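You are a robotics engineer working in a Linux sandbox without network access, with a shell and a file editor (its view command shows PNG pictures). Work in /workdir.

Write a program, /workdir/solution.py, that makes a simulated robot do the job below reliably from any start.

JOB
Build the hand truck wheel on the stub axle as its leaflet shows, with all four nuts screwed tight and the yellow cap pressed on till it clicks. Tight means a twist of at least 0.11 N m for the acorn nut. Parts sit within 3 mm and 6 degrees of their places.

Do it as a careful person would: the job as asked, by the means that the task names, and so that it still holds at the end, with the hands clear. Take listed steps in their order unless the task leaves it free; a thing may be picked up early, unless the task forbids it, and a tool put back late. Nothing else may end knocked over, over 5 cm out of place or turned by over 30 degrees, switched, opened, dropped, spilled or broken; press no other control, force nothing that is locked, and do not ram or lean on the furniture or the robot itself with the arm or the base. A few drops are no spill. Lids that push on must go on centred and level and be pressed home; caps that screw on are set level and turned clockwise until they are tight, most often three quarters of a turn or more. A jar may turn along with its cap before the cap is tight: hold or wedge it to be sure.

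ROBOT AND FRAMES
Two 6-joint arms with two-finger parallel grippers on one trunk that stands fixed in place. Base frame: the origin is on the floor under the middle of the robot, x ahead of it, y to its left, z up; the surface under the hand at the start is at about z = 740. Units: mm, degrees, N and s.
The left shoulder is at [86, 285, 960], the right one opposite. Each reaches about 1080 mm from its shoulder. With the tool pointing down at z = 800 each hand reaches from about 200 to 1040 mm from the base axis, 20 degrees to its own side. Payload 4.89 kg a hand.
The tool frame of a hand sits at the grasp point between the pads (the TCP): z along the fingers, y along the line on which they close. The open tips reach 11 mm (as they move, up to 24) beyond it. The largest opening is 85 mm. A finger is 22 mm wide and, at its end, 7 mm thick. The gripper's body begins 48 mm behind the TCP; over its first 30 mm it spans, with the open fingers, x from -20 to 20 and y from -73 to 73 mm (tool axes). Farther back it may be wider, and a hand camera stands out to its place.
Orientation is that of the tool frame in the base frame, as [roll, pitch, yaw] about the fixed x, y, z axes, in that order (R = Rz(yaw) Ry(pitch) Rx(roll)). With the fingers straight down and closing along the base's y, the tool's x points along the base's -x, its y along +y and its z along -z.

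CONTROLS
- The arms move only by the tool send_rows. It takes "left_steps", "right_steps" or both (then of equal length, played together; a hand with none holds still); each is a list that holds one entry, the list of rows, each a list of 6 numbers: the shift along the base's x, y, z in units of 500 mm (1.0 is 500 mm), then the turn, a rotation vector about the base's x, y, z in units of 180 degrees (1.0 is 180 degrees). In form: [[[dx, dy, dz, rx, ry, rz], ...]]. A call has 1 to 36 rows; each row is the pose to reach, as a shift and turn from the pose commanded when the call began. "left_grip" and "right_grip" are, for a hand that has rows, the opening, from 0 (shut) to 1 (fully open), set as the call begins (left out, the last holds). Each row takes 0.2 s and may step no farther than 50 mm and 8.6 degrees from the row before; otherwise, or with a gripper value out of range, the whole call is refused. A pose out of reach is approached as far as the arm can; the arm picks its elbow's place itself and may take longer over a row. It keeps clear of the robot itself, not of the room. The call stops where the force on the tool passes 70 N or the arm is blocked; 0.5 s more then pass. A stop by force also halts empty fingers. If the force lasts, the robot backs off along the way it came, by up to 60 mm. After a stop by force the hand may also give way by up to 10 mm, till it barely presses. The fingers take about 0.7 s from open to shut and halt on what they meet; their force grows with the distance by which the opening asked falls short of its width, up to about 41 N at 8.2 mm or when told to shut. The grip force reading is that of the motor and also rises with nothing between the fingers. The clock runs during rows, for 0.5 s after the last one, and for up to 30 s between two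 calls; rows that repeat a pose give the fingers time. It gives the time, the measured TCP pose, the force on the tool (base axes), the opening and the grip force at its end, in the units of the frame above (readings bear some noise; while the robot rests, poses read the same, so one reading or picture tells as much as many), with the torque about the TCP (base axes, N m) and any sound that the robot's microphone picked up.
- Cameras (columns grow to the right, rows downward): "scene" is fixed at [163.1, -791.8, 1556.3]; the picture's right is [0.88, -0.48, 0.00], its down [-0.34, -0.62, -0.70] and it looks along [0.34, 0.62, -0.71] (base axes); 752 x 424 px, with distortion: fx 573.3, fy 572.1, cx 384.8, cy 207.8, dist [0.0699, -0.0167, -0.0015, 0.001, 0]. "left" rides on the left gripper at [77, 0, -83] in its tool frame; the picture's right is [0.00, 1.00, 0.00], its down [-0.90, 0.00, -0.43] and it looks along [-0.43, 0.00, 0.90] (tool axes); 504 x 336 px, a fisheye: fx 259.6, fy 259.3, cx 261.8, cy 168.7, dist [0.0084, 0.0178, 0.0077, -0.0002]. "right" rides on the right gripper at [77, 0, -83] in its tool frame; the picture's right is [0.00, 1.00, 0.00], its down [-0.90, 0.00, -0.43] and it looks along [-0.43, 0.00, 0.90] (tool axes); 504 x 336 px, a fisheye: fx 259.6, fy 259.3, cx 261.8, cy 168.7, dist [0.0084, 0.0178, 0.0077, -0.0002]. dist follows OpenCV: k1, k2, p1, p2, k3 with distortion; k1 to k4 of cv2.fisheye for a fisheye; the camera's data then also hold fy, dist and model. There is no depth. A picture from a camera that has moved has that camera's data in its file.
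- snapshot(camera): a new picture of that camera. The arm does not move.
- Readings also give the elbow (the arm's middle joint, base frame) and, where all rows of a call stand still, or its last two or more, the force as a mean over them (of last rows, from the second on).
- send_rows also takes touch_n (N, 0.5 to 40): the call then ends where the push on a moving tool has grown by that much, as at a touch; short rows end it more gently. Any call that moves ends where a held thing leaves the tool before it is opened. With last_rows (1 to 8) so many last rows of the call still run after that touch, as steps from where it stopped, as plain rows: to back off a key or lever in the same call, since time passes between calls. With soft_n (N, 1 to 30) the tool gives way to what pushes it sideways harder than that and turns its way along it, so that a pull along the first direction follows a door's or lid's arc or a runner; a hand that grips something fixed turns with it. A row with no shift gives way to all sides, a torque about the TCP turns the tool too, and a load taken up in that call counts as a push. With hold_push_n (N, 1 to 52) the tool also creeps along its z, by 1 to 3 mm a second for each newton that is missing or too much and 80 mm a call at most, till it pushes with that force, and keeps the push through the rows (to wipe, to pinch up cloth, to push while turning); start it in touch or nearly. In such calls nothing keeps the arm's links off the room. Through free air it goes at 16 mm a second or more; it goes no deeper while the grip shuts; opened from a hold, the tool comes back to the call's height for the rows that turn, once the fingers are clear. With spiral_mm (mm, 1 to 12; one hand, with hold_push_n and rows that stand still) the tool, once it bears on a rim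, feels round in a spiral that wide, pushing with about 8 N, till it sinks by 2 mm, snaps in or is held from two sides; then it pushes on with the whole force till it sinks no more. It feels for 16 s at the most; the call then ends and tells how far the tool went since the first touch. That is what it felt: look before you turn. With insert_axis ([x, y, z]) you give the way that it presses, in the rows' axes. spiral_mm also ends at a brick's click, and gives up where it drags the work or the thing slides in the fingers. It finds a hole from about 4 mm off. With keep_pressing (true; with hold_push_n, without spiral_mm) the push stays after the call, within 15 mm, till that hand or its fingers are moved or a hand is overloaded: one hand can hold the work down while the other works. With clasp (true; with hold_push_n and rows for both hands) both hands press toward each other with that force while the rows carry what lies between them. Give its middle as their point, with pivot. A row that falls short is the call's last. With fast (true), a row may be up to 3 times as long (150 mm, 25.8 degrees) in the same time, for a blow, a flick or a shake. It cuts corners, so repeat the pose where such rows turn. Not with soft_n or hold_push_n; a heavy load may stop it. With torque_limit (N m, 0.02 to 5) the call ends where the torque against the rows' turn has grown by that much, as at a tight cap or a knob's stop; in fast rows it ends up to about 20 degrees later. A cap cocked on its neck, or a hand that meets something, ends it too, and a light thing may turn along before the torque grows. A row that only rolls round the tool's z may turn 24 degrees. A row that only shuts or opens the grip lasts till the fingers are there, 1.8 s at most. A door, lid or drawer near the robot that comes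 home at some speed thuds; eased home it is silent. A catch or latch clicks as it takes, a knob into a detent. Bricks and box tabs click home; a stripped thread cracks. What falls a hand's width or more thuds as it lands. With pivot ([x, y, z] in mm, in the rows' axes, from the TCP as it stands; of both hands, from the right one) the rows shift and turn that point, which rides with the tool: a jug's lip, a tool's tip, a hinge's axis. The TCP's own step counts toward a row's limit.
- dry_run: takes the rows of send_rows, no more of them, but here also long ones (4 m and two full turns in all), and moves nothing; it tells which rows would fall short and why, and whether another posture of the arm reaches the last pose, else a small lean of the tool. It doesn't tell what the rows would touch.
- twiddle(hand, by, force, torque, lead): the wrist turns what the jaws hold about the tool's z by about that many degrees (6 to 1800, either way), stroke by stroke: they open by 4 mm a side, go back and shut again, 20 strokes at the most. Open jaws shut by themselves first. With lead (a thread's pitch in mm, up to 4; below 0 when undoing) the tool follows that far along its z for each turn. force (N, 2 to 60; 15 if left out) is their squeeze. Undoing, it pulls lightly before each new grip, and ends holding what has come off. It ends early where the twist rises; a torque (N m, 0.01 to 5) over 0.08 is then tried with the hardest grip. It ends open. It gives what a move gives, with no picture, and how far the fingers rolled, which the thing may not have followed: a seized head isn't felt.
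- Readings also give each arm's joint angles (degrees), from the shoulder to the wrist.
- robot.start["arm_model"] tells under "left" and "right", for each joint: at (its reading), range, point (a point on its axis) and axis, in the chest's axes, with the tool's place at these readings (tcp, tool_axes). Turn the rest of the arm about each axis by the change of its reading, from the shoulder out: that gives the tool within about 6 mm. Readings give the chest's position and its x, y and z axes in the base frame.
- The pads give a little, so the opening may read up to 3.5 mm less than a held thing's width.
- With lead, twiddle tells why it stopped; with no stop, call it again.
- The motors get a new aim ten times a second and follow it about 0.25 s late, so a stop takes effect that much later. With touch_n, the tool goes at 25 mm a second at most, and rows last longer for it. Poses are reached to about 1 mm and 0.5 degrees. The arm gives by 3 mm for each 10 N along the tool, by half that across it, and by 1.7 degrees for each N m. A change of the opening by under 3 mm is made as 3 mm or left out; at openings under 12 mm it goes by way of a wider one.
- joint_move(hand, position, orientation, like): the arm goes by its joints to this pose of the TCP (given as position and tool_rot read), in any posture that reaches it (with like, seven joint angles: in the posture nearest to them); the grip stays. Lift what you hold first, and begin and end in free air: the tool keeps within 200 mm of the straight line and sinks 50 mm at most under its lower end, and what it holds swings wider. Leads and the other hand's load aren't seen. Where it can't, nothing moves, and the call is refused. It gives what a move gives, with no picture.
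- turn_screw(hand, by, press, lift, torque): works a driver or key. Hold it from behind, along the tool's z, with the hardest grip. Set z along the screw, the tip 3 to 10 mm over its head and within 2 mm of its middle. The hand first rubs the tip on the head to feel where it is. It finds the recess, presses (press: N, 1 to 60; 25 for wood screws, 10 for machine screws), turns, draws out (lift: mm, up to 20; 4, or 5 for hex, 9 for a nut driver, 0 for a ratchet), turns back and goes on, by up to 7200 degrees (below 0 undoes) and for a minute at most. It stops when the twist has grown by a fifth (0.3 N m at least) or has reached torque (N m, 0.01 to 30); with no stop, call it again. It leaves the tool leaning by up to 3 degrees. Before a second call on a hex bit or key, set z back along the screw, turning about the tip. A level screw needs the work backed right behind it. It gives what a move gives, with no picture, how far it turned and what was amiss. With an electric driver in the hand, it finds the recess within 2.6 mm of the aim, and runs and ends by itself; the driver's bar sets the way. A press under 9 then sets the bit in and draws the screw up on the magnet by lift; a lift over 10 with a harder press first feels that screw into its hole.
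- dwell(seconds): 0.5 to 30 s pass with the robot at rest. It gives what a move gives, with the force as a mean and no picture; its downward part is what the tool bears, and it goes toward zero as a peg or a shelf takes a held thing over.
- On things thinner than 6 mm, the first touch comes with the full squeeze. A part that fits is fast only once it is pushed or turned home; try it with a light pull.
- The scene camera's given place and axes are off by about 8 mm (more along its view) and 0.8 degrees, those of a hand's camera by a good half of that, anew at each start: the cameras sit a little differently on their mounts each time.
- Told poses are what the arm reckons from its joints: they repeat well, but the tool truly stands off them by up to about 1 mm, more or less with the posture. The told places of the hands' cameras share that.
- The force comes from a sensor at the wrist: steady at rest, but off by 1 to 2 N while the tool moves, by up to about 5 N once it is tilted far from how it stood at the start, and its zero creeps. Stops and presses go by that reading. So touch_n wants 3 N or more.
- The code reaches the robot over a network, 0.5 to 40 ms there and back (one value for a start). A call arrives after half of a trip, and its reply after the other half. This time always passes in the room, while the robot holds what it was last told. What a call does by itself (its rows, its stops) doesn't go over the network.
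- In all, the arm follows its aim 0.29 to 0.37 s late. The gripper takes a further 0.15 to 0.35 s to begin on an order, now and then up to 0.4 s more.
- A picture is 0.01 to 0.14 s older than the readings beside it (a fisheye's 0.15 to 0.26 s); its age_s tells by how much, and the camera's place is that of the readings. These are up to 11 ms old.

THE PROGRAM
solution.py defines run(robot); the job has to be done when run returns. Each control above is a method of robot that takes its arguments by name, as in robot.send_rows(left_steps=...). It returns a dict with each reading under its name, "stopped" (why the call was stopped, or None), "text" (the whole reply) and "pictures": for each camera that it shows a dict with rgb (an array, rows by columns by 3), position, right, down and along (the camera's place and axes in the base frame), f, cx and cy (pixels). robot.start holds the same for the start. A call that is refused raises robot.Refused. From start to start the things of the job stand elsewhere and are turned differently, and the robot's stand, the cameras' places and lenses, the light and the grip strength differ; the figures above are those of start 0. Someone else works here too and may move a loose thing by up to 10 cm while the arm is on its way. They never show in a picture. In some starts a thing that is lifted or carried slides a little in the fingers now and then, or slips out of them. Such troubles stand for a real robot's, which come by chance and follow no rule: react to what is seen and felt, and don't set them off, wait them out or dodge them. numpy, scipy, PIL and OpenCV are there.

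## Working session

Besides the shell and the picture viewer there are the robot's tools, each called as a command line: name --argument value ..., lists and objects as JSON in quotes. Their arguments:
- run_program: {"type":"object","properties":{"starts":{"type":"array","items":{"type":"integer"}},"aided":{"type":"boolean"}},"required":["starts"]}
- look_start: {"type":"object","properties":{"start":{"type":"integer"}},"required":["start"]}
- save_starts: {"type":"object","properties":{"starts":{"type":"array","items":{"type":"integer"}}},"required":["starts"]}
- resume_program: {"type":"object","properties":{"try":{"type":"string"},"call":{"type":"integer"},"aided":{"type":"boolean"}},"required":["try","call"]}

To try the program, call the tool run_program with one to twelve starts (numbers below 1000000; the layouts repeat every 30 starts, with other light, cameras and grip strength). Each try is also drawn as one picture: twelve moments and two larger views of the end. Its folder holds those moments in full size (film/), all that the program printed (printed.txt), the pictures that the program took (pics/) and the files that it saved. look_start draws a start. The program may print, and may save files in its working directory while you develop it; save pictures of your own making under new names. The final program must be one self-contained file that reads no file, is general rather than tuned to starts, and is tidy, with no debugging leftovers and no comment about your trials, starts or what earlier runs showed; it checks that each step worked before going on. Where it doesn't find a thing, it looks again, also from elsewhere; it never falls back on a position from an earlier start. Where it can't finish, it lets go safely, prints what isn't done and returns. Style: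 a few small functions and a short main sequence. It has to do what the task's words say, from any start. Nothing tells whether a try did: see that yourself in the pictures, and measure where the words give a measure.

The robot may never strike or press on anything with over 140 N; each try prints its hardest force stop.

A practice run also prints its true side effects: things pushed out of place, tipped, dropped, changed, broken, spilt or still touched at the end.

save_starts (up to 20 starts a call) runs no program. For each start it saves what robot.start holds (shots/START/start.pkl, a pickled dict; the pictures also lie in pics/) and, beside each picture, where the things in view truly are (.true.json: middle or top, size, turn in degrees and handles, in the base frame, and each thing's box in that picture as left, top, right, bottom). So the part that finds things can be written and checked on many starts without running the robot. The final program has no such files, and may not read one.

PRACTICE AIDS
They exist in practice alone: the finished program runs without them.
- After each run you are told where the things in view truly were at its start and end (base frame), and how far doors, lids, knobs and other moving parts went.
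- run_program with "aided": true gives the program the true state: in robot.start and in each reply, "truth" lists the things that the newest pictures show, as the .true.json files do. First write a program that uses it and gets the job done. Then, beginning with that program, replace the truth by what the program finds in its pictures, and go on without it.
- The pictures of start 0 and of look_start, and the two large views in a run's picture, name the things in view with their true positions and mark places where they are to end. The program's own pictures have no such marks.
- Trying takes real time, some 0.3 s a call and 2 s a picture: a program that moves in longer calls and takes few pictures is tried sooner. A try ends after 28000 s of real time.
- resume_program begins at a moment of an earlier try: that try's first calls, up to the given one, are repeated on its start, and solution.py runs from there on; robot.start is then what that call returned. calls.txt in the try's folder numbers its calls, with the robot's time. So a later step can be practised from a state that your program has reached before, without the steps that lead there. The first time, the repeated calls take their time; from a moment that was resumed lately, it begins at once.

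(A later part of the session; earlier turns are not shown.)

```bash
cd /workdir; cat src/a_base.py src/c_view.py
```

```text
"""Builds the hand truck wheel on its stub axle, in the leaflet's order.

Lengths are mm, angles degrees. A pose is a point and a rotation matrix; a part's point is the
middle of its foot and its z is its axis.
"""
from contextlib import suppress
from dataclasses import dataclass
from itertools import product
from typing import NamedTuple

import cv2
import numpy as np
from scipy.spatial.distance import cdist
from scipy.spatial.transform import Rotation

X, Y, Z = np.eye(3)
TABLE = 740.
QUARTERS = 0, 90, 180, 270


class Trouble(Exception):
    """A step did not work."""


class Unreachable(Trouble):
    """The arm cannot take a way; it has not moved."""


class Dropped(Trouble):
    """A part left the fingers; the second argument tells which and where."""


def unit(v):
    return v / (np.linalg.norm(v, axis=-1, keepdims=True) + 1e-12)


def turn(axis, degrees=1.):
    return Rotation.from_rotvec(np.multiply(axis, degrees), degrees=True).as_matrix()


def turn_between(start, end):
    return Rotation.from_matrix(end @ start.T).as_rotvec(degrees=True)


def heading(v):
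    return np.degrees(np.arctan2(v[1], v[0]))


def tilt(R):
    return np.degrees(np.arccos(np.clip(R[2, 2], -1, 1)))


def down(yaw=0., lean=0.):
    """Tool pointing down with its camera behind, the tips leaning forward, turned by yaw."""
    return turn(Z, yaw) @ turn(Y, 180 - lean)


def tip_reach(gap):
    return np.interp(gap, [15, 25, 35, 50, 70, 85], [24.1, 23.9, 23.2, 20.8, 16.2, 10.8])


# ---------------------------------------------------------------- seeing

class View:
    """A hand camera's picture. The mount is that camera's shift and turn from its told place."""

    def __init__(self, picture, mount, tcp, tool, gap):
        self.picture, self.mount = picture, mount
        self.rgb = cv2.GaussianBlur(picture['rgb'].astype(np.float32) / 255, (0, 0), .6)
        self.lab = cv2.cvtColor(self.rgb, cv2.COLOR_RGB2Lab)
        self.told = np.column_stack([picture[axis] for axis in ('right', 'down', 'along')])
        self.colours = colour_shares(self.rgb)
        fingers = [finger_slices(gap) * [1, side, 1] @ tool.T + tcp for side in (1, -1)]
        self.clear = self.outside(np.vstack(f[i:i + 2]) for f in fingers for i in range(4))

    def camera(self):
        return self.picture['position'] + self.told @ self.mount[:3], self.told @ turn(self.mount[3:])

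    def pixels(self, points):
        eye, axes = self.camera()
        lens, ray = self.picture, (points - eye) @ axes
        off = np.hypot(ray[..., :1], ray[..., 1:2]) + 1e-9
        angle = np.arctan2(off, ray[..., 2:])
        bent = angle * np.polyval([*lens['dist'][::-1], 1], angle ** 2)
        return ray[..., :2] * bent / off * [lens['f'], lens['fy']] + [lens['cx'], lens['cy']]

    def outside(self, solids, margin=0):
        """1 where the picture shows none of the convex solids, each given by its corners."""
        mask = np.ones(self.rgb.shape[:2], np.float32)
        for corners in solids:
            cv2.fillConvexPoly(mask, cv2.convexHull(np.int32(self.pixels(corners).clip(-999, 1500) + .5)), 0)
        return cv2.erode(mask, np.ones((2 * margin + 1,) * 2))

    def colour_share(self, part, foot, R):
        """How much of the part's outer edge, in that pose, has its colour."""
        points = contour(part.bodies, (self.camera()[0] - foot) @ R)[0]
        outer = points[(np.hypot(*points[:, :2].T) > .8 * part.radius) & (points[:, 2] > part.sunk)]
        outer[:, :2] *= 1 - 1.2 / part.radius
        return sample(self.colours, self.pixels(outer[None] @ R.T + foot))[0, :, part.colour].mean()

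    def contrast(self, part, foot, R):
        """Near 1 if the part's colour fills its outline in that pose and ends there, near 0 if not."""
        def mean(where):
            return np.average(self.colours[..., part.colour], weights=where * self.clear + 1e-9)

        hole = [(x, y, part.height) for x, y in arc(0, 0, part.hole, part.hole, range(0, 360, 30))]
        off = self.outside([part.points(foot, R)])
        around = cv2.erode(off, np.ones((3, 3))) - cv2.erode(off, np.ones((9, 9)))
        return min(mean((1 - off) * self.outside([hole @ R.T + foot])) / part.fill, 1) - mean(around)

    def edges(self, bodies, foot, R, offsets):
        """For each contour point: its weight, the edge strength at the offsets across it, and how
        far it moves that way as the part shifts and turns and as the camera shifts and turns."""
        eye, axes = self.camera()
        points, runs = contour(bodies, (eye - foot) @ R)
        points = points @ R.T + foot
        at = self.pixels(points)
        slopes = self.pixels(points[:, None] + np.eye(3)) - at[:, None]
        run = np.einsum('ni,nij->nj', runs @ R.T, slopes)
        across = unit(run)[:, ::-1] * [1, -1]
        pull = np.einsum('nij,nj->ni', slopes, across)
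        moves = np.hstack([pull, np.radians(np.cross(points - foot, pull)),
                           -pull @ axes, -np.radians(np.cross(points - eye, pull)) @ axes])
        line, half = at[:, None] + offsets[:, None] * across[:, None], max(.6, offsets[-1] / 10) * across[:, None]
        step = sample(self.lab, line + half) - sample(self.lab, line - half)
        weight = np.linalg.norm(run, axis=1) * (sample(self.clear, line[:, [0, -1]]).min(1) > .99)
        return weight, np.linalg.norm(step, axis=2) ** .5, moves


def colour_shares(rgb):
    """How red, blue, yellow, dark and grey each pixel is, judged against the table's wood."""
    r, g, b = np.moveaxis(rgb, -1, 0)
    wooden = (g > .7 * r) & (g < .95 * r) & (b > .55 * g) & (b < .86 * g) & (g > .2)
    wood = np.median(rgb[wooden], 0) if wooden.any() else np.array([.63, .54, .38])
    r, g, b = np.moveaxis(np.log((rgb + .02) / (wood + .02)), -1, 0)

    def ramp(value, low, high):
        return np.clip((value - low) / (high - low), 0, 1)

    red, blue = ramp(r - g, .35, .6), cv2.dilate(ramp(b - r, .6, .9), np.ones((2, 2)))
    yellow = ramp(g - b, .17, .45) * (1 - red)
    dark = ramp(-g, .55, .9) * (1 - red) * (1 - blue) * (1 - yellow)
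    grey = ramp(b - r, .12, .36) * (1 - blue) * (1 - ramp(-g, .7, 1.1))
    return np.dstack([red, blue, yellow, dark, grey]).astype(np.float32)


def sample(image, pixels):
    return cv2.remap(image, pixels.astype(np.float32), None, cv2.INTER_LINEAR)


def errors(shift, spin=(0, 0, 0), axes=np.eye(3)):
    """Rows of freedom for fit: likely shifts along and turns about the axes."""
    return np.kron(np.eye(2), axes.T) * np.array([*shift, *spin])[:, None]


def fit(views, bodies, foot, R, freedom, spans=(10, 6, 3, 2)):
    """Moves the bodies until their contours lie on the views' edges, searching spans pixels wide.

    Each row of freedom is one likely error: a shift and turn of the part, then of the camera's
    mount. Returns the pose, the contours' length in view and their mean edge strength."""
    freedom = np.array([[*row, *[0] * (12 - len(row))] for row in freedom if np.any(row)])
    moved, random = np.zeros(len(freedom)), np.random.default_rng(0)
    for span in spans:
        offsets = np.linspace(-span, span, 41)
        weight, strength, moves = map(np.concatenate, zip(*(v.edges(bodies, foot, R, offsets) for v in views)))
        moves, share, prior = moves @ freedom.T, weight / (weight.sum() + 1e-9), np.eye(len(moved))
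        strength -= strength.mean(1, keepdims=True) * .5

        def score(tries):
            index = np.clip(tries @ moves.T * (20 / span) + 20.5, 0, 40).astype(int)
            return strength[np.arange(len(share)), index] @ share

        best, spread = 0 * moved, np.linalg.inv(moves.T * share @ moves * len(moved) * 6 / span ** 2 + prior)
        for _ in range(4 if span > 3 else 0):
            tries = random.multivariate_normal(best, spread, 300, method='cholesky')
            elite = tries[np.argsort(score(tries) - .01 * ((moved + tries) ** 2).sum(1))[-25:]]
            best, spread = elite.mean(0), .8 * np.cov(elite.T) + .1 * spread
        for _ in range(12 if span <= 3 else 0):
            nearness = np.exp(-(offsets - (moves @ best)[:, None]) ** 2 * 5 / span ** 2)
            pull = np.maximum(strength, 0) ** 3 * nearness + 1e-9
            trust, wanted = weight * pull.sum(1) ** .33 / 20, pull @ offsets / pull.sum(1)
            best = np.linalg.solve(moves.T * trust @ moves + prior, moves.T @ (trust * wanted) - moved)
        moved, step = moved + best, best @ freedom
        foot, R = foot + step[:3], turn(step[3:6]) @ R
        views[0].mount += step[6:]
    return foot, R, weight.sum(), score(best[None])[0]


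class Plan:
    """The views' colour shares laid on a level plane; what the hiding solids cover is left out."""
    CELL = 2.

    def __init__(self, views, middle, reach, hiding=()):
        x, y = (np.arange(-r, r + 1, self.CELL) for r in np.broadcast_to(reach, 2))
        self.points = middle + x[:, None, None] * X + y[:, None] * Y
        total, self.weight = 0, 0
        for view in views:
            pixels, rays = view.pixels(self.points), view.camera()[0] - self.points
            sharpness = (rays[..., 2] * 300 / (rays ** 2).sum(2)) ** 3
            weight = sample(view.clear * view.outside(hiding, 3), pixels) * sharpness
            total, self.weight = total + sample(view.colours, pixels) * weight[..., None], self.weight + weight
        self.seen = (self.weight > .02).astype(np.float32)
        self.colours = total / (self.weight[..., None] + 1e-9) * self.seen[..., None]

    def spots(self, part, least=.18):
        """(strength, point) for each patch of the part's colour and size, the strongest first."""
        outer = part.radius * 1.15 + 4
        offsets = np.arange(-int((outer + 8) / self.CELL), int((outer + 8) / self.CELL) + 1) * self.CELL
        distance = np.hypot(offsets, offsets[:, None])
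        share = self.colours[..., part.colour]

        def mean(where, values=share):
            kernel = where / where.sum()
            return cv2.filter2D(values, -1, kernel) / np.maximum(cv2.filter2D(self.seen, -1, kernel), .6)

        strength = (mean((distance >= part.hole) & (distance <= part.radius * .93))
                    - 1.5 * mean((distance > outer) & (distance < outer + 8)))
        if part.hole:
            strength -= .5 * mean(distance < part.hole * .7, self.colours.sum(2) if part.studs else share)
        peaks = (strength > least) & (strength == cv2.dilate(strength, np.uint8(distance < part.radius + 6)))
        return sorted(zip(strength[peaks], self.points[peaks]), key=lambda spot: -spot[0])

    def coverage(self, point, radius):
        """The share of a disc that has been seen."""
        return self.seen[np.linalg.norm((self.points - point)[..., :2], axis=2) < radius].mean()

    def largest(self, mask, closing):
        """The points of the mask's largest patch, with gaps up to closing mm filled."""
        closed = cv2.morphologyEx(np.uint8(mask), cv2.MORPH_CLOSE, np.ones((int(closing / self.CELL) | 1,) * 2))
        count, labels, stats, _ = cv2.connectedComponentsWithStats(closed)
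        return self.points[labels == 1 + stats[1:, cv2.CC_STAT_AREA].argmax()] if count > 1 else np.zeros((0, 3))


def cover(views, part, middle, R):
    """Shifts and tilts a large, flat part until it covers the most of its colour in the views."""
    random, best, spread = np.random.default_rng(0), np.zeros(5), np.diag([25, 25, 40, 25, 25]) ** 2
    points = part.points(-part.height / 2 * Z, np.eye(3))
    points = random.choice(points[np.hypot(*points[:, :2].T) > part.radius / 2], 80)
    for _ in range(8):
        tries = random.multivariate_normal(best, spread, 200, method='cholesky')
        middles, turns, covered = middle + tries[:, :3], R @ turn(tries[:, 3:] @ [X, Y]), 0
        for view in views:
            pixels, rays = view.pixels(middles[:, None] + points @ turns.swapaxes(1, 2)), view.camera()[0] - middles
            facing = abs((unit(rays) * turns[..., 2]).sum(1))
            size = (facing + .64 * part.height / part.radius * np.sqrt(1 - facing ** 2)) / (rays ** 2).sum(1)
            match = (sample(view.colours, pixels)[..., part.colour] ** .5 - .7) * sample(view.clear, pixels)
            covered += size * match.mean(1)
        elite = tries[np.argsort(covered)[-20:]]
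        best, spread = elite.mean(0), np.cov(elite.T) + .15 * spread
    R = R @ turn(best[3:] @ [X, Y])
    return middle + best[:3], R @ turn(X, 180 * (R[2, 2] < 0))


def rests(views, part, middle):
    """The ways that a part may lie near middle, as (middle, orientation, likely errors of its tilt)."""
    def tilted(way, slope, spin=0):
        frame = turn(Z, way)
        return middle, frame @ turn(Y, slope) @ turn(Z, spin), [12 * Z, frame @ Y * (3 if slope > 89 else 10)]

    nut, flat = part is PARTS['nut'], part.radius > 1.3 * part.height
    spins = (0, 30, 60) if part.studs else (0, 30) if nut else (0,)
    for slope, spin in product([0] if part.two_sided or part.studs else [0, 180], spins):
        yield middle, turn(Y, slope) @ turn(Z, spin), []
    for way, spin in product(range(0, 180 if part.two_sided else 360, 30), spins[:1 + nut - bool(part.reverse)]):
        yield tilted(way, 90, spin)
    for way in range(0, 360, 60):
        if flat and part.large:
            at, R = cover(views, part, *tilted(way, 30)[:2])
            yield from ((at, R @ turn(Z, spin), 8 * R.T[:2]) for spin in spins)
        else:
            yield from (tilted(way, slope) for slope in ([20, 50] if flat else [125] * nut))


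def lowest(part, foot, R):
    """The height of the part's lowest point."""
    return foot[2] + min(R[2, 2], 0) * part.height - np.hypot(*R[:2, 2]) * part.radius


def shows_hole(views, foot, R):
    """Above 0 if the dark hole of a nut or cap shows where this pose has it, below 0 if it doesn't."""
    rings, evidence = np.array([arc(0, 0, 1.5, 1.5, QUARTERS) + arc(0, 0, 20, 20, range(0, 360, 30))]), 0
    for view in views:
        facing = max(unit(foot - view.camera()[0]) @ R[:, 2], 0)
        light = sample(view.lab, view.pixels(foot + rings @ R.T[:2]))[0, :, 0]
        evidence += facing * np.clip(.65 - light[:4].min() / (np.median(light[4:]) + 1), -.3, .3)
    return evidence


def measure(views, kind, middle, admits):
    """The admitted poses of the part near middle, each as (merit, how clearly it shows, kind, foot, R)."""
    part = PARTS[kind]
    spans = (16, 9, 5, 3, 2) if part.large else (9, 5, 3, 2)
    for at, R, tilts in rests(views, part, middle):
        tilted = len(tilts) > 0
        freedom = [*errors((4, 4, 3)), *([0, 0, 0, *spin] for spin in (R[:, 2] * 10, *tilts))]
        foot, R, length, sharpness = fit(views, part.bodies, at - R[:, 2] * part.height / 2, R, freedom, spans)
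        if sharpness > 1 and admits(kind, foot, R):
            clarity = sharpness * (1 + np.mean([view.contrast(part, foot, R) for view in views])) / 2
            merit = clarity ** 2 * length ** .4 * (.88 if tilted else 1)
            if not part.two_sided and not part.large:
                merit *= 1 + shows_hole(views, foot, R)
            yield merit, clarity, kind, foot, R


def recognise(views, guesses, admits, setbacks):
    """The guess that fits best as (kind, foot, R), or None; after setbacks a less clear fit will do."""
    results = [result for guess in guesses for result in measure(views, guess.kind, guess.at, admits)]
    _, clarity, kind, foot, R = max(results, key=lambda result: result[0], default=[None] * 5)
    if not kind or clarity < np.interp(setbacks, (0, 4), (PARTS[kind].clarity, .88)):
        return None
    large = PARTS[kind].large
    if level := tilt(R) < (3 if large else 7):
        R = turn(Z, heading(R[:, 0]))
    elif abs(tilt(R) - 90) < 10:
        R = turn(unit(np.cross(Z, R[:, 2])), 90 - tilt(R)) @ R
    sink = lowest(PARTS[kind], foot, R) - TABLE
    if abs(sink) < 6 and (level or not large):
        spin = errors((2, 2, 0), (0, 0, 3))
        foot, R, *_ = fit(views, PARTS[kind].bodies, foot - sink * Z, R, spin, (5, 3, 2))
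    return kind, foot, R
```

```bash
cd /workdir; cat src/d_table.py src/e_arm.py
```

```text
# ---------------------------------------------------------------- what stands on the table

def apart(a, b):
    return np.hypot(*np.subtract(a[:2], b[:2]))


@dataclass(eq=False)
class Thing:
    kind: str
    at: np.ndarray
    strength: float = 1.    # how clearly it showed
    pose: tuple = None      # known after a close look

    def overlaps(self, other):
        part, distance = PARTS[self.kind], apart(self.at, other.at)
        return abs(distance - part.wall) < part.radius - part.wall + PARTS[other.kind].radius * .6

    def post(self):
        part = PARTS[self.kind]
        top = TABLE + 54 if part.large else self.at[2] + 13
        return Post(*self.at[:2], max(part.radius, 12) + 1, top, 49 * (self.kind == 'tire'))


class Post(NamedTuple):
    """An obstacle as an upright cylinder; it may be a ring and may hang over the table."""
    x: float
    y: float
    radius: float
    top: float
    hole: float = 0.
    base: float = 0.

    def solids(self, lowest=TABLE):
        """The corners of convex solids that make it up."""
        around, levels = np.arange(0, 360, 30), np.linspace(max(self.base, lowest), self.top, 3)
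        return [np.array([(x, y, z) for r in {self.radius, self.hole} for x, y in arc(self.x, self.y, r, r, angles)
                          for z in levels]) for angles in (around[:, None] + (0, 15, 30) if self.hole else [around])]


def gaps(spheres, posts):
    """How far each sphere (x, y, z, radius) is beside, over and under each post."""
    _, _, radius, top, hole, base = np.transpose(posts)
    distance, z, size = cdist(spheres[:, :2], np.array(posts)[:, :2]), spheres[:, 2:3], spheres[:, 3:]
    beside = np.maximum(distance - radius, np.where(hole, hole - distance, -np.inf))
    return beside - size, z - top - size, base - z - size


def room(spheres, posts):
    return np.max(gaps(spheres, posts), 0).min(initial=np.inf)


def as_spheres(points, radius=0.):
    return np.pad(np.atleast_2d(points), [(0, 0), (0, 1)], constant_values=radius)


def top_at(posts, point, margin):
    """The height of what stands within margin of the point."""
    return np.array(posts)[gaps(as_spheres(point), posts)[0][0] < margin, 3].max(initial=TABLE)


class Table:
    """The axle's foot, the wheel built so far, the loose things and the other obstacles."""
    REACH = np.array([370., 540.])

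    def __init__(self, axle):
        self.axle, self.wheel, self.wheel_yaw = axle, axle, 0.
        self.turned = 0.    # how far the nut in work has been screwed on
        self.things, self.mounted, self.leaflet, self.rests, self.heap = [], [], [], [], []

    def stud(self, index):
        return self.wheel + turn(Z, self.wheel_yaw) @ STUDS[index]

    def site(self, step):
        if step.stud is not None:
            return self.stud(step.stud) + step.seat * Z
        return (self.wheel if step.kind in ('tire', 'rim') else self.axle) + step.seat * Z

    def find_wheel(self, view, hidden=None):
        """Measures by all but a hidden stud how the wheel, which spins freely, stands; False if it can't."""
        def match(bodies, yaw, spans):
            return fit([view], bodies, self.site(HUB), turn(Z, yaw), errors((.6, .6, 0), (0, 0, 3)), spans)

        nuts = [step.stud for step in self.mounted if step.stud is not None]
        bare = [stud for i, stud in enumerate(PARTS['hub'].bodies[1:]) if i not in (*nuts, hidden)]
        bodies = bare + [SCREWED_NUTS[i] for i in nuts]
        foot, R, _, sharpness = max((match(bodies, self.wheel_yaw + change, (6, 3, 2)) for change in range(-40, 41, 5)),
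                                    key=lambda result: result[3])
        if sharpness < 1.1:
            return False
        if bare:
            foot, R, *_ = match(bare, heading(R[:, 0]), (4, 3, 2))
        self.wheel, self.wheel_yaw = foot - HUB.seat * Z, heading(R[:, 0])
        return True

    def find_leaflet(self, view):
        plan = Plan([view], self.axle + 300 * X, (170, 380))
        paper = plan.largest(plan.colours[..., GREY] > .6, 10)
        if len(paper) < 3000:
            raise Trouble('the leaflet is not in sight')
        ends = [paper[(paper[:, 0] + side * .4 * paper[:, 1]).argmin()] for side in (1, -1)]
        along = unit(ends[1] - ends[0])
        self.leaflet = [Post(*(foot + np.cross(along, Z) * depth)[:2], 14, TABLE + min(2 * depth + 10, 270))
                        for foot in np.linspace(ends[0] + 12 * along, ends[1] - 12 * along, 22)
                        for depth in range(12, 190, 22)]

    def is_fixed(self, thing):
        """Whether what looks like a loose nut or washer is the axle, a bolt, a stud or something on them."""
        if thing.kind == 'washer':
            return apart(thing.at, self.axle) < 9.5 and thing.at[2] < TABLE + AXLE_HEIGHT - 6
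        tops = [self.axle + bolt + 20 * Z for bolt in BOLTS]
        tops += [self.stud(index) + 98 * Z for index in range(4) if HUB in self.mounted]
        hubs = [hub.at for hub in self.things if hub.kind == 'hub' and HUB not in self.mounted]
        return thing.kind == 'nut' and (
            apart(thing.at, self.axle) < 13 or any(apart(thing.at, hub) < 58 for hub in hubs)
            or any(apart(thing.at, top) < 9.5 and thing.at[2] < top[2] for top in tops))

    def wheel_posts(self):
        x, y, _ = self.axle
        posts = [Post(x, y, 8, TABLE + AXLE_HEIGHT), Post(x, y, 15, TABLE + 14)]
        posts += [Post(x + dx, y + dy, 8, TABLE + 13) for dx, dy, _ in BOLTS]
        posts += [Post(x + dx, y + dy, 13, TABLE + 8) for dx in range(-40, 41, 20) for dy in range(-60, 61, 20)]
        for step in self.mounted:
            part, (x, y, z) = PARTS[step.kind], self.site(step)
            outline = OUTLINES.get(step.kind, [(part.radius, 0, part.height, 0)])
            posts += [Post(x, y, radius, z + top, hole, z + base) for radius, base, top, hole in outline]
            posts += [Post(*self.stud(index)[:2], 4.5, z + 52, 0, z + 35) for index in range(4) if step is HUB]
        return posts

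    def loose_posts(self, sizes=(False, True), without=None):
        return [thing.post() for thing in self.things if PARTS[thing.kind].large in sizes and thing is not without]

    def posts(self, without=None):
        """All obstacles, or all but one thing and the loose thing or rest that it lies on."""
        loose = [post for post in self.loose_posts(without=without) + self.rests + self.heap
                 if not (without and post.radius > 20 and post.hole <= apart(post, without.at) < post.radius)]
        return np.array(self.wheel_posts() + self.leaflet + loose)

    def beware_of(self, thing):
        """Keeps the hands out of the room that a large part may take after a fall."""
        radius, self.heap = PARTS[thing.kind].radius, []
        if PARTS[thing.kind].large:
            self.heap = [Post(*thing.at[:2], radius + 70, top_at(self.wheel_posts(), thing.at, radius) + .7 * radius)]

    def supports(self, kind):
        """What a loose part of this kind may lie on."""
        return self.wheel_posts() + self.rests + ([] if PARTS[kind].large else self.loose_posts([True]))

    def admits(self, kind, foot, R):
        """Whether a part may lie like this: it neither floats nor is sunk into the wheel or the leaflet."""
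        part = PARTS[kind]
        points, slack = part.points(foot, R), 2 if part.large else 1
        under = top_at(self.supports(kind), points.mean(0), part.radius + 6)
        return (TABLE - 6 * slack < lowest(part, foot, R) < under + 8 + 50 * part.large
                and room(as_spheres(points), self.wheel_posts() + self.leaflet) > -4.5 * slack)

    def floor(self):
        """The height that clears any loose thing, wherever it may have been put."""
        return TABLE + (68 if self.loose_posts([True]) else 40)

    def add(self, thing):
        """Lists the thing in place of others of its size that were thought to be there."""
        part = PARTS[thing.kind]
        self.things = [thing] + [other for other in self.things if PARTS[other.kind].large != part.large
                                 or apart(other.at, thing.at) > part.radius * .6 + 10]

    def note(self, views, middle, reach, large):
        """Replaces the large or the small things round middle by those that the views show."""
        middle = np.array([*middle[:2], TABLE + 11])
        hiding = self.wheel_posts() + self.leaflet + ([] if large else self.loose_posts([True]))
        solids = [solid for post in hiding for solid in post.solids()]
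        plan = Plan(views, middle, reach + (130 if large else 30), solids)

        def inside(point, margin=0):
            return (np.all(abs(point - middle)[:2] < reach - margin)
                    and np.all(abs(point - self.axle)[:2] < self.REACH + 60 * large))

        def replaced(thing):
            part = PARTS[thing.kind]
            return (part.large == large and inside(thing.at, 25 if large else 8)
                    and plan.coverage(thing.at, part.radius) > .75)

        self.things = [thing for thing in self.things if not replaced(thing)]
        kinds = [kind for kind, part in PARTS.items() if part.large == large and not part.reverse]
        found = [Thing(kind, point, strength) for kind in kinds for strength, point in plan.spots(PARTS[kind])
                 if inside(point) and (large or plan.coverage(point, 1))]
        for thing in sorted(found, key=lambda t: -t.strength):
            if not any(other.overlaps(thing) for other in self.things if PARTS[other.kind].large >= large):
                self.things.append(thing)

    def spots(self, views, kind, middle, reach, least=.18):
        """What may be this kind of part round middle, on the table or on top of something, the clearest first."""
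        part, wheel, below = PARTS[kind], self.wheel_posts(), self.supports(kind)
        low, high = min(part.height / 2, part.radius), max(part.height / 2, min(part.radius, 16)) + 9
        found, best = [], []
        for z in np.arange(TABLE + low, top_at(below, middle, reach + part.radius) + high, 6):
            hiding = [solid for post in wheel if post.top > z + 15 or post.radius < 10 and not part.large
                      for solid in post.solids(top_at(wheel, post[:3], -10) if post.radius < 10 else TABLE)]
            plan = Plan(views, np.array([*middle[:2], z]), reach + part.radius * 1.2 + 12, hiding)
            found += [Thing(kind, point, strength) for strength, point in plan.spots(part, least)
                      if apart(point, middle) < reach and z < top_at(below, point, part.radius) + high
                      and (part.large or room(as_spheres(point), wheel) > low - 6)
                      and room(as_spheres(point), self.leaflet) > 5]
        for thing in sorted(found, key=lambda t: -t.strength):
            if all(np.linalg.norm(thing.at - other.at) > part.radius + 8 for other in best):
                best.append(thing)
        return [thing for thing in best if not self.is_fixed(thing)]

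    def free_spots(self, part, near):
        """Points of the table with room round the part and off the wheel's place, the nearest first."""
        grid = [self.axle + (dx, dy, 0) for dx in range(-210, 261, 25) for dy in range(-450, 451, 25)]
        posts = self.posts()
        return sorted((spot for spot in grid if apart(spot, self.axle) > WHEEL_ROOM + 10 + min(part.radius, 20)
                       and (np.hypot(*(posts[:, :2] - spot[:2]).T) - posts[:, 2]).min() > part.radius + 30),
                      key=lambda spot: apart(spot, near))


# ---------------------------------------------------------------- the arms

@dataclass
class Hold:
    """A part's width and pose in the hand."""
    kind: str
    width: float
    foot: np.ndarray
    R: np.ndarray
    feel: float = 0.            # how far above or below their aim the tips may find the floor
    leeway: float = 0.          # how much higher the tips may stay where something is in their way
    next_grip: tuple = (0, 0)   # yaw and lean of the grip that follows if it is put down
    play: tuple = (-4, 2.5)     # by how much the gap may differ from the width
    hook: bool = False          # whether it is only dragged, by a finger in its hole

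    def tool_pose(self, foot, R):
        tool = R @ self.R.T
        return foot - tool @ self.foot, tool


def clearance(spheres, others):
    return (cdist(spheres[:, :3], others[:, :3]) - spheres[:, 3:] - others[:, 3]).min()


def hand_spheres(at, tool, gap, hold=None):
    """The fingers, the palm, the camera and what is held as rows of (x, y, z, radius)."""
    slices = finger_slices(gap)
    corners = np.vstack([*slices, *(slices[1:] + slices[:-1]) / 2])
    points = [corners * scale for scale in product((1, .5, 0), (1, -1), (1,))]
    if hold:
        part = PARTS[hold.kind]
        shell = [(x, y, z) for r in (part.radius, part.radius / 2) for z in (0, part.height)
                 for x, y in arc(0, 0, r, r, range(0, 360, 20))]
        points.append(shell @ hold.R.T + hold.foot)
    local = np.vstack([as_spheres(np.vstack(points)), (80, 0, -100, 32), *((0, 0, z, 42) for z in (-105, -145, -185))])
    return np.column_stack([local[:, :3] @ tool.T + at, local[:, 3]])


class Arm:
    """One arm; at and tool are the pose that it was last told to take."""
    ROLL, UPPER_ARM, FOREARM = 168, 425, 392

    def __init__(self, robot, side):
        self.robot, self.side, self.sign = robot, side, 1 if side == 'right' else -1
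        self.base = np.array([60., -420. * self.sign, 960.])
        self.rest = np.array([450., -520. * self.sign, 1100.])
        self.offering = np.array([460., 120. * self.sign, 1220.]), down(45 * self.sign, 100)    # a pose for passing on
        self.other = self.spheres(self.rest, down(), 85) * [1, -1, 1, 1]
        self.reply, self.mount, self.hold, self.heard = robot.start, np.zeros(6), None, ''
        self.at, self.tool = self.measured()
        self.way_out = []       # the poses that lead out from under an overhang

    def read(self, name):
        return np.array(self.reply[f'{self.side}_{name}'], float)

    def measured(self):
        return self.read('position'), Rotation.from_euler('xyz', self.read('tool_rot'), degrees=True).as_matrix()

    def wrist(self, at, z):
        """The three wrist joints' places, the last one first, for a tool that points along z."""
        last = at - 242 * z
        slant = np.degrees(np.arcsin(min(1, 134 / apart(last, self.base))))
        side = turn(Z, heading(last - self.base) - self.sign * slant) @ Y
        middle = last - 100 * unit(np.cross(z, side))
        return last, middle, middle - self.sign * 134 * side

    def roll(self, at, tool):
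        """The last joint's angle."""
        last, middle, _ = self.wrist(at, tool[:, 2])
        return -heading((middle - last) @ tool)

    def limbs(self, at, tool):
        """Spheres along the upper arm, the forearm and the wrist."""
        last, middle, first = self.wrist(at, tool[:, 2])
        length, ahead = np.linalg.norm(first - self.base), unit(first - self.base)
        along = min((length ** 2 + self.UPPER_ARM ** 2 - self.FOREARM ** 2) / (2 * length), self.UPPER_ARM)
        elbow = self.base + along * ahead + (self.UPPER_ARM ** 2 - along ** 2) ** .5 * unit(Z - ahead[2] * ahead)
        points = [*np.linspace(self.base, elbow, 7) + middle - first, *np.linspace(elbow, first, 8), middle, last]
        return np.column_stack([points, [80, *[65] * 7, *[50] * 6, 65, 65, 65]])

    def spheres(self, at, tool, gap, hold=None):
        return np.vstack([hand_spheres(at, tool, gap, hold), self.limbs(at, tool)])

    def reaches(self, at, tool, rise=80):
        """Whether the arm can take this pose, rise from it and open the hand without meeting the robot."""
        stretch = self.wrist(at, tool[:, 2])[2] - self.base
        if (np.linalg.norm(stretch) < 180 or np.linalg.norm(stretch + rise * Z * (stretch[2] > -40)) > 802
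                or abs(self.roll(at, tool)) > self.ROLL):
            return False
        hand, limbs = hand_spheres(at, tool, 85), self.limbs(at, tool)
        return clearance(hand, limbs[:-2]) > 10 and clearance(np.vstack([hand, limbs]), self.other) > 25

    def rows(self, poses):
        """The poses as rows, whose turns go on past half a circle."""
        rows, last = [], np.zeros(3)
        for at, tool in poses:
            spin = turn_between(self.tool, tool)
            last = min(spin, spin - 360 * unit(spin), key=lambda way: np.linalg.norm(way - last))
            rows.append([*((at - self.at) / 500), *(last / 180)])
        return {f'{self.side}_steps': [rows]}

    def play(self, poses, step=45., twist=8.3, grip=None, **options):
        """Goes through the poses in rows of at most step and twist; False if it was stopped."""
        rows, (at, tool) = [], (self.at, self.tool)
        for next_at, next_tool in poses:
            spin = turn_between(tool, next_tool)
            count = int(max(np.linalg.norm(next_at - at) / step, np.linalg.norm(spin) / twist) - .001) + 1
            rows += [(at + (next_at - at) * t, turn(spin, t) @ tool) for t in np.arange(1, count + 1) / count]
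            at, tool = next_at, next_tool
        if grip is not None:
            options[f'{self.side}_grip'] = grip / 85
        for first in range(0, len(rows), 36):
            batch = rows[first:first + 36]
            self.reply = self.robot.send_rows(**self.rows(batch), **options)
            self.heard += str(self.reply.get('heard') or '')
            short = self.reply['stopped'] or 'out of reach' in self.reply['text']
            if 'touch_n' in options and 'changed by' in (self.reply['stopped'] or ''):
                way = unit(batch[-1][0] - self.at)
                self.at = self.at + way * ((self.read('position') - self.at) @ way)
            else:
                self.at, self.tool = self.measured() if short or 'hold_push_n' in options else batch[-1]
            self.check_hold()
            if short:
                return False
        return True

    def check_hold(self):
        if self.hold and ('left the tool' in (self.reply['stopped'] or '')
                          or self.read('finger_gap') < self.hold.width * .7):
            lost, self.hold = Thing(self.hold.kind, self.at + self.tool @ self.hold.foot), None
            raise Dropped(f'the {lost.kind} slipped out of the fingers', lost)

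    def move(self, poses, **options):
        """Plays poses in free air."""
        if not self.play(poses, **options):
            raise Trouble(f'the {self.side} arm did not get through')
        at, tool = self.measured()
        if np.linalg.norm(at - self.at) > 2.5:      # it had given way to a push
            self.at, self.tool = at, tool
            self.play(poses[-1:])
        else:
            self.at, self.tool = (self.at + at) / 2, turn(turn_between(self.tool, tool), .5) @ self.tool

    def way(self, corner, at, tool, count):
        """Poses by way of a corner to a pose, such that the last joint keeps within its range."""
        stops, poses = np.array([self.at, corner, at]), []
        gone = np.cumsum([0, *np.linalg.norm(np.diff(stops, axis=0), axis=1) + 1e-6])
        rolls = np.linspace(self.roll(self.at, self.tool), self.roll(at, tool), count)
        for t, roll in zip(np.linspace(0, 1, count), rolls):
            point = np.array([np.interp(t * gone[-1], gone, values) for values in stops.T])
            z = unit(self.tool[:, 2] * (1 - t) + tool[:, 2] * t)
            last, middle, _ = self.wrist(point, z)
            x = turn(z, roll) @ unit(middle - last)
            poses.append((point, np.column_stack([x, np.cross(z, x), z])))
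        return poses

    def route(self, corner, at, tool, gap, posts, floor, step, twist):
        """That way, raised over the floor and the posts, and what it costs."""
        rough = self.way(corner, at, tool, 9)
        rows = max(max(np.linalg.norm(q - p) / step, np.linalg.norm(turn_between(R, S)) / twist)
                   for (p, R), (q, S) in zip(rough, rough[1:]))
        way, heights = self.way(corner, at, tool, int(rows * 8.4) + 2), []
        ends = np.vstack([self.spheres(*pose, gap, self.hold) for pose in (way[0], way[-1])])
        slim_and_tall = (posts[:, 2] < 20) & (posts[:, 3] > TABLE + 120)
        margin = np.where(slim_and_tall, np.minimum(np.max(gaps(ends, posts), 0).min(0) - 4, 25), 25)
        for point, R in way:
            spheres = self.spheres(point, R, gap, self.hold)
            beside, over, _ = gaps(spheres, posts)
            heights.append(point[2] + max((15 - over[beside < margin]).max(initial=0),
                                          floor - (spheres[:, 2] - spheres[:, 3]).min()))
        poses = [(np.array([*point[:2], max(heights[max(i - 1, 0):i + 2])]), R) for i, (point, R) in enumerate(way)]
        length = np.linalg.norm(np.diff([self.at, *(point for point, _ in poses), at], axis=0), axis=1).sum()
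        return length + 1000 * sum(not self.reaches(*pose, rise=0) for pose in poses), poses

    def travel(self, at, tool, posts=np.zeros((0, 6)), floor=TABLE, grip=None, hover=0 * Z):
        """Goes up, across and down to hover by a pose, straight or round a corner on the robot's side."""
        if self.way_out:
            self.move(self.way_out)
            self.way_out = []
        pace = dict(step=35, twist=8.3) if self.hold else dict(step=50, twist=20)
        near, far = sorted([self.at, over := at + hover], key=lambda point: point[0])
        gap = max(self.read('finger_gap'), grip or 0)
        _, poses = min((self.route(corner, over, tool, gap, posts, floor, **pace)
                        for corner in (near, np.array([near[0], *far[1:]]))), key=lambda route: route[0])
        trial = [*poses[::len(poses) // 32 + 1], poses[-1], (at, tool)]
        if 'every row is in reach' not in self.robot.dry_run(**self.rows(trial))['text']:
            raise Unreachable(f'the {self.side} arm cannot get there')
        if grip is not None and poses[0][0][2] > self.at[2] + 5:
            self.move(poses[:1])
        self.move([poses[0], *poses, poses[-1], (over, tool)], grip=grip, fast=not self.hold, **pace)

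    def spin(self, degrees, twist=23.5, **options):
        """Rolls the hand; clockwise, seen from behind it, counts as more."""
        angles = np.linspace(0, degrees, int(abs(degrees) / twist) + 2)[1:]
        return self.play([(self.at, self.tool @ turn(Z, angle)) for angle in angles], twist=24, **options)

    def grip(self, opening):
        self.play([(self.at, self.tool)], grip=opening)
        return self.read('finger_gap')

    def lower(self, depth, touch, careful=(), way=-Z):
        """Goes down until a touch, gently near the careful depths and the end; returns how far it got."""
        start, levels = self.at, [0.]
        while levels[-1] < depth:
            gently = any(abs(levels[-1] + 3 - level) < 6 for level in (*careful, depth))
            levels.append(min(levels[-1] + (2 if gently else 5), depth))
        self.play([(start + level * way, self.tool) for level in levels[1:] or levels], touch_n=touch)
        return (self.read('position') - start) @ way

    def close_on(self, hold, hover):
        """Comes in from where the hand hovers and takes that hold."""
        depth, way, opening, aim = np.linalg.norm(hover), -unit(hover), self.read('finger_gap'), self.at - hover
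        self.way_out = [(self.at, self.tool)] if hover[:2].any() else []
        if self.lower(depth + hold.feel, 6, way=way) < depth - 4 - hold.feel:
            raise Trouble(f'the fingers met something over the {hold.kind}')
        gap = self.grip(0)
        if not hold.play[0] < gap - hold.width < hold.play[1]:
            self.grip(opening)
            raise Trouble(f'the fingers missed the {hold.kind}')
        hold.foot += (aim - self.read('position')) @ way * way @ self.tool
        self.hold, hold.width = hold, min(hold.width, gap + 2)

    def drag(self, hover):
        """Comes in from where the hand hovers and draws back along the table; returns that shift."""
        self.grip(HOOK)
        self.lower(np.linalg.norm(hover) + 1, 6, way=-unit(hover))
        back = -unit(self.tool[:, 2] * [1, 1, 0])
        shift = back * self.lower(40, 12, way=back)
        self.way_out = [(self.at + hover, self.tool)]
        return shift

    def look(self):
        picture = self.robot.snapshot(camera=self.side)['pictures'][self.side]
        return View(picture, self.mount, *self.measured(), self.read('finger_gap'))
```

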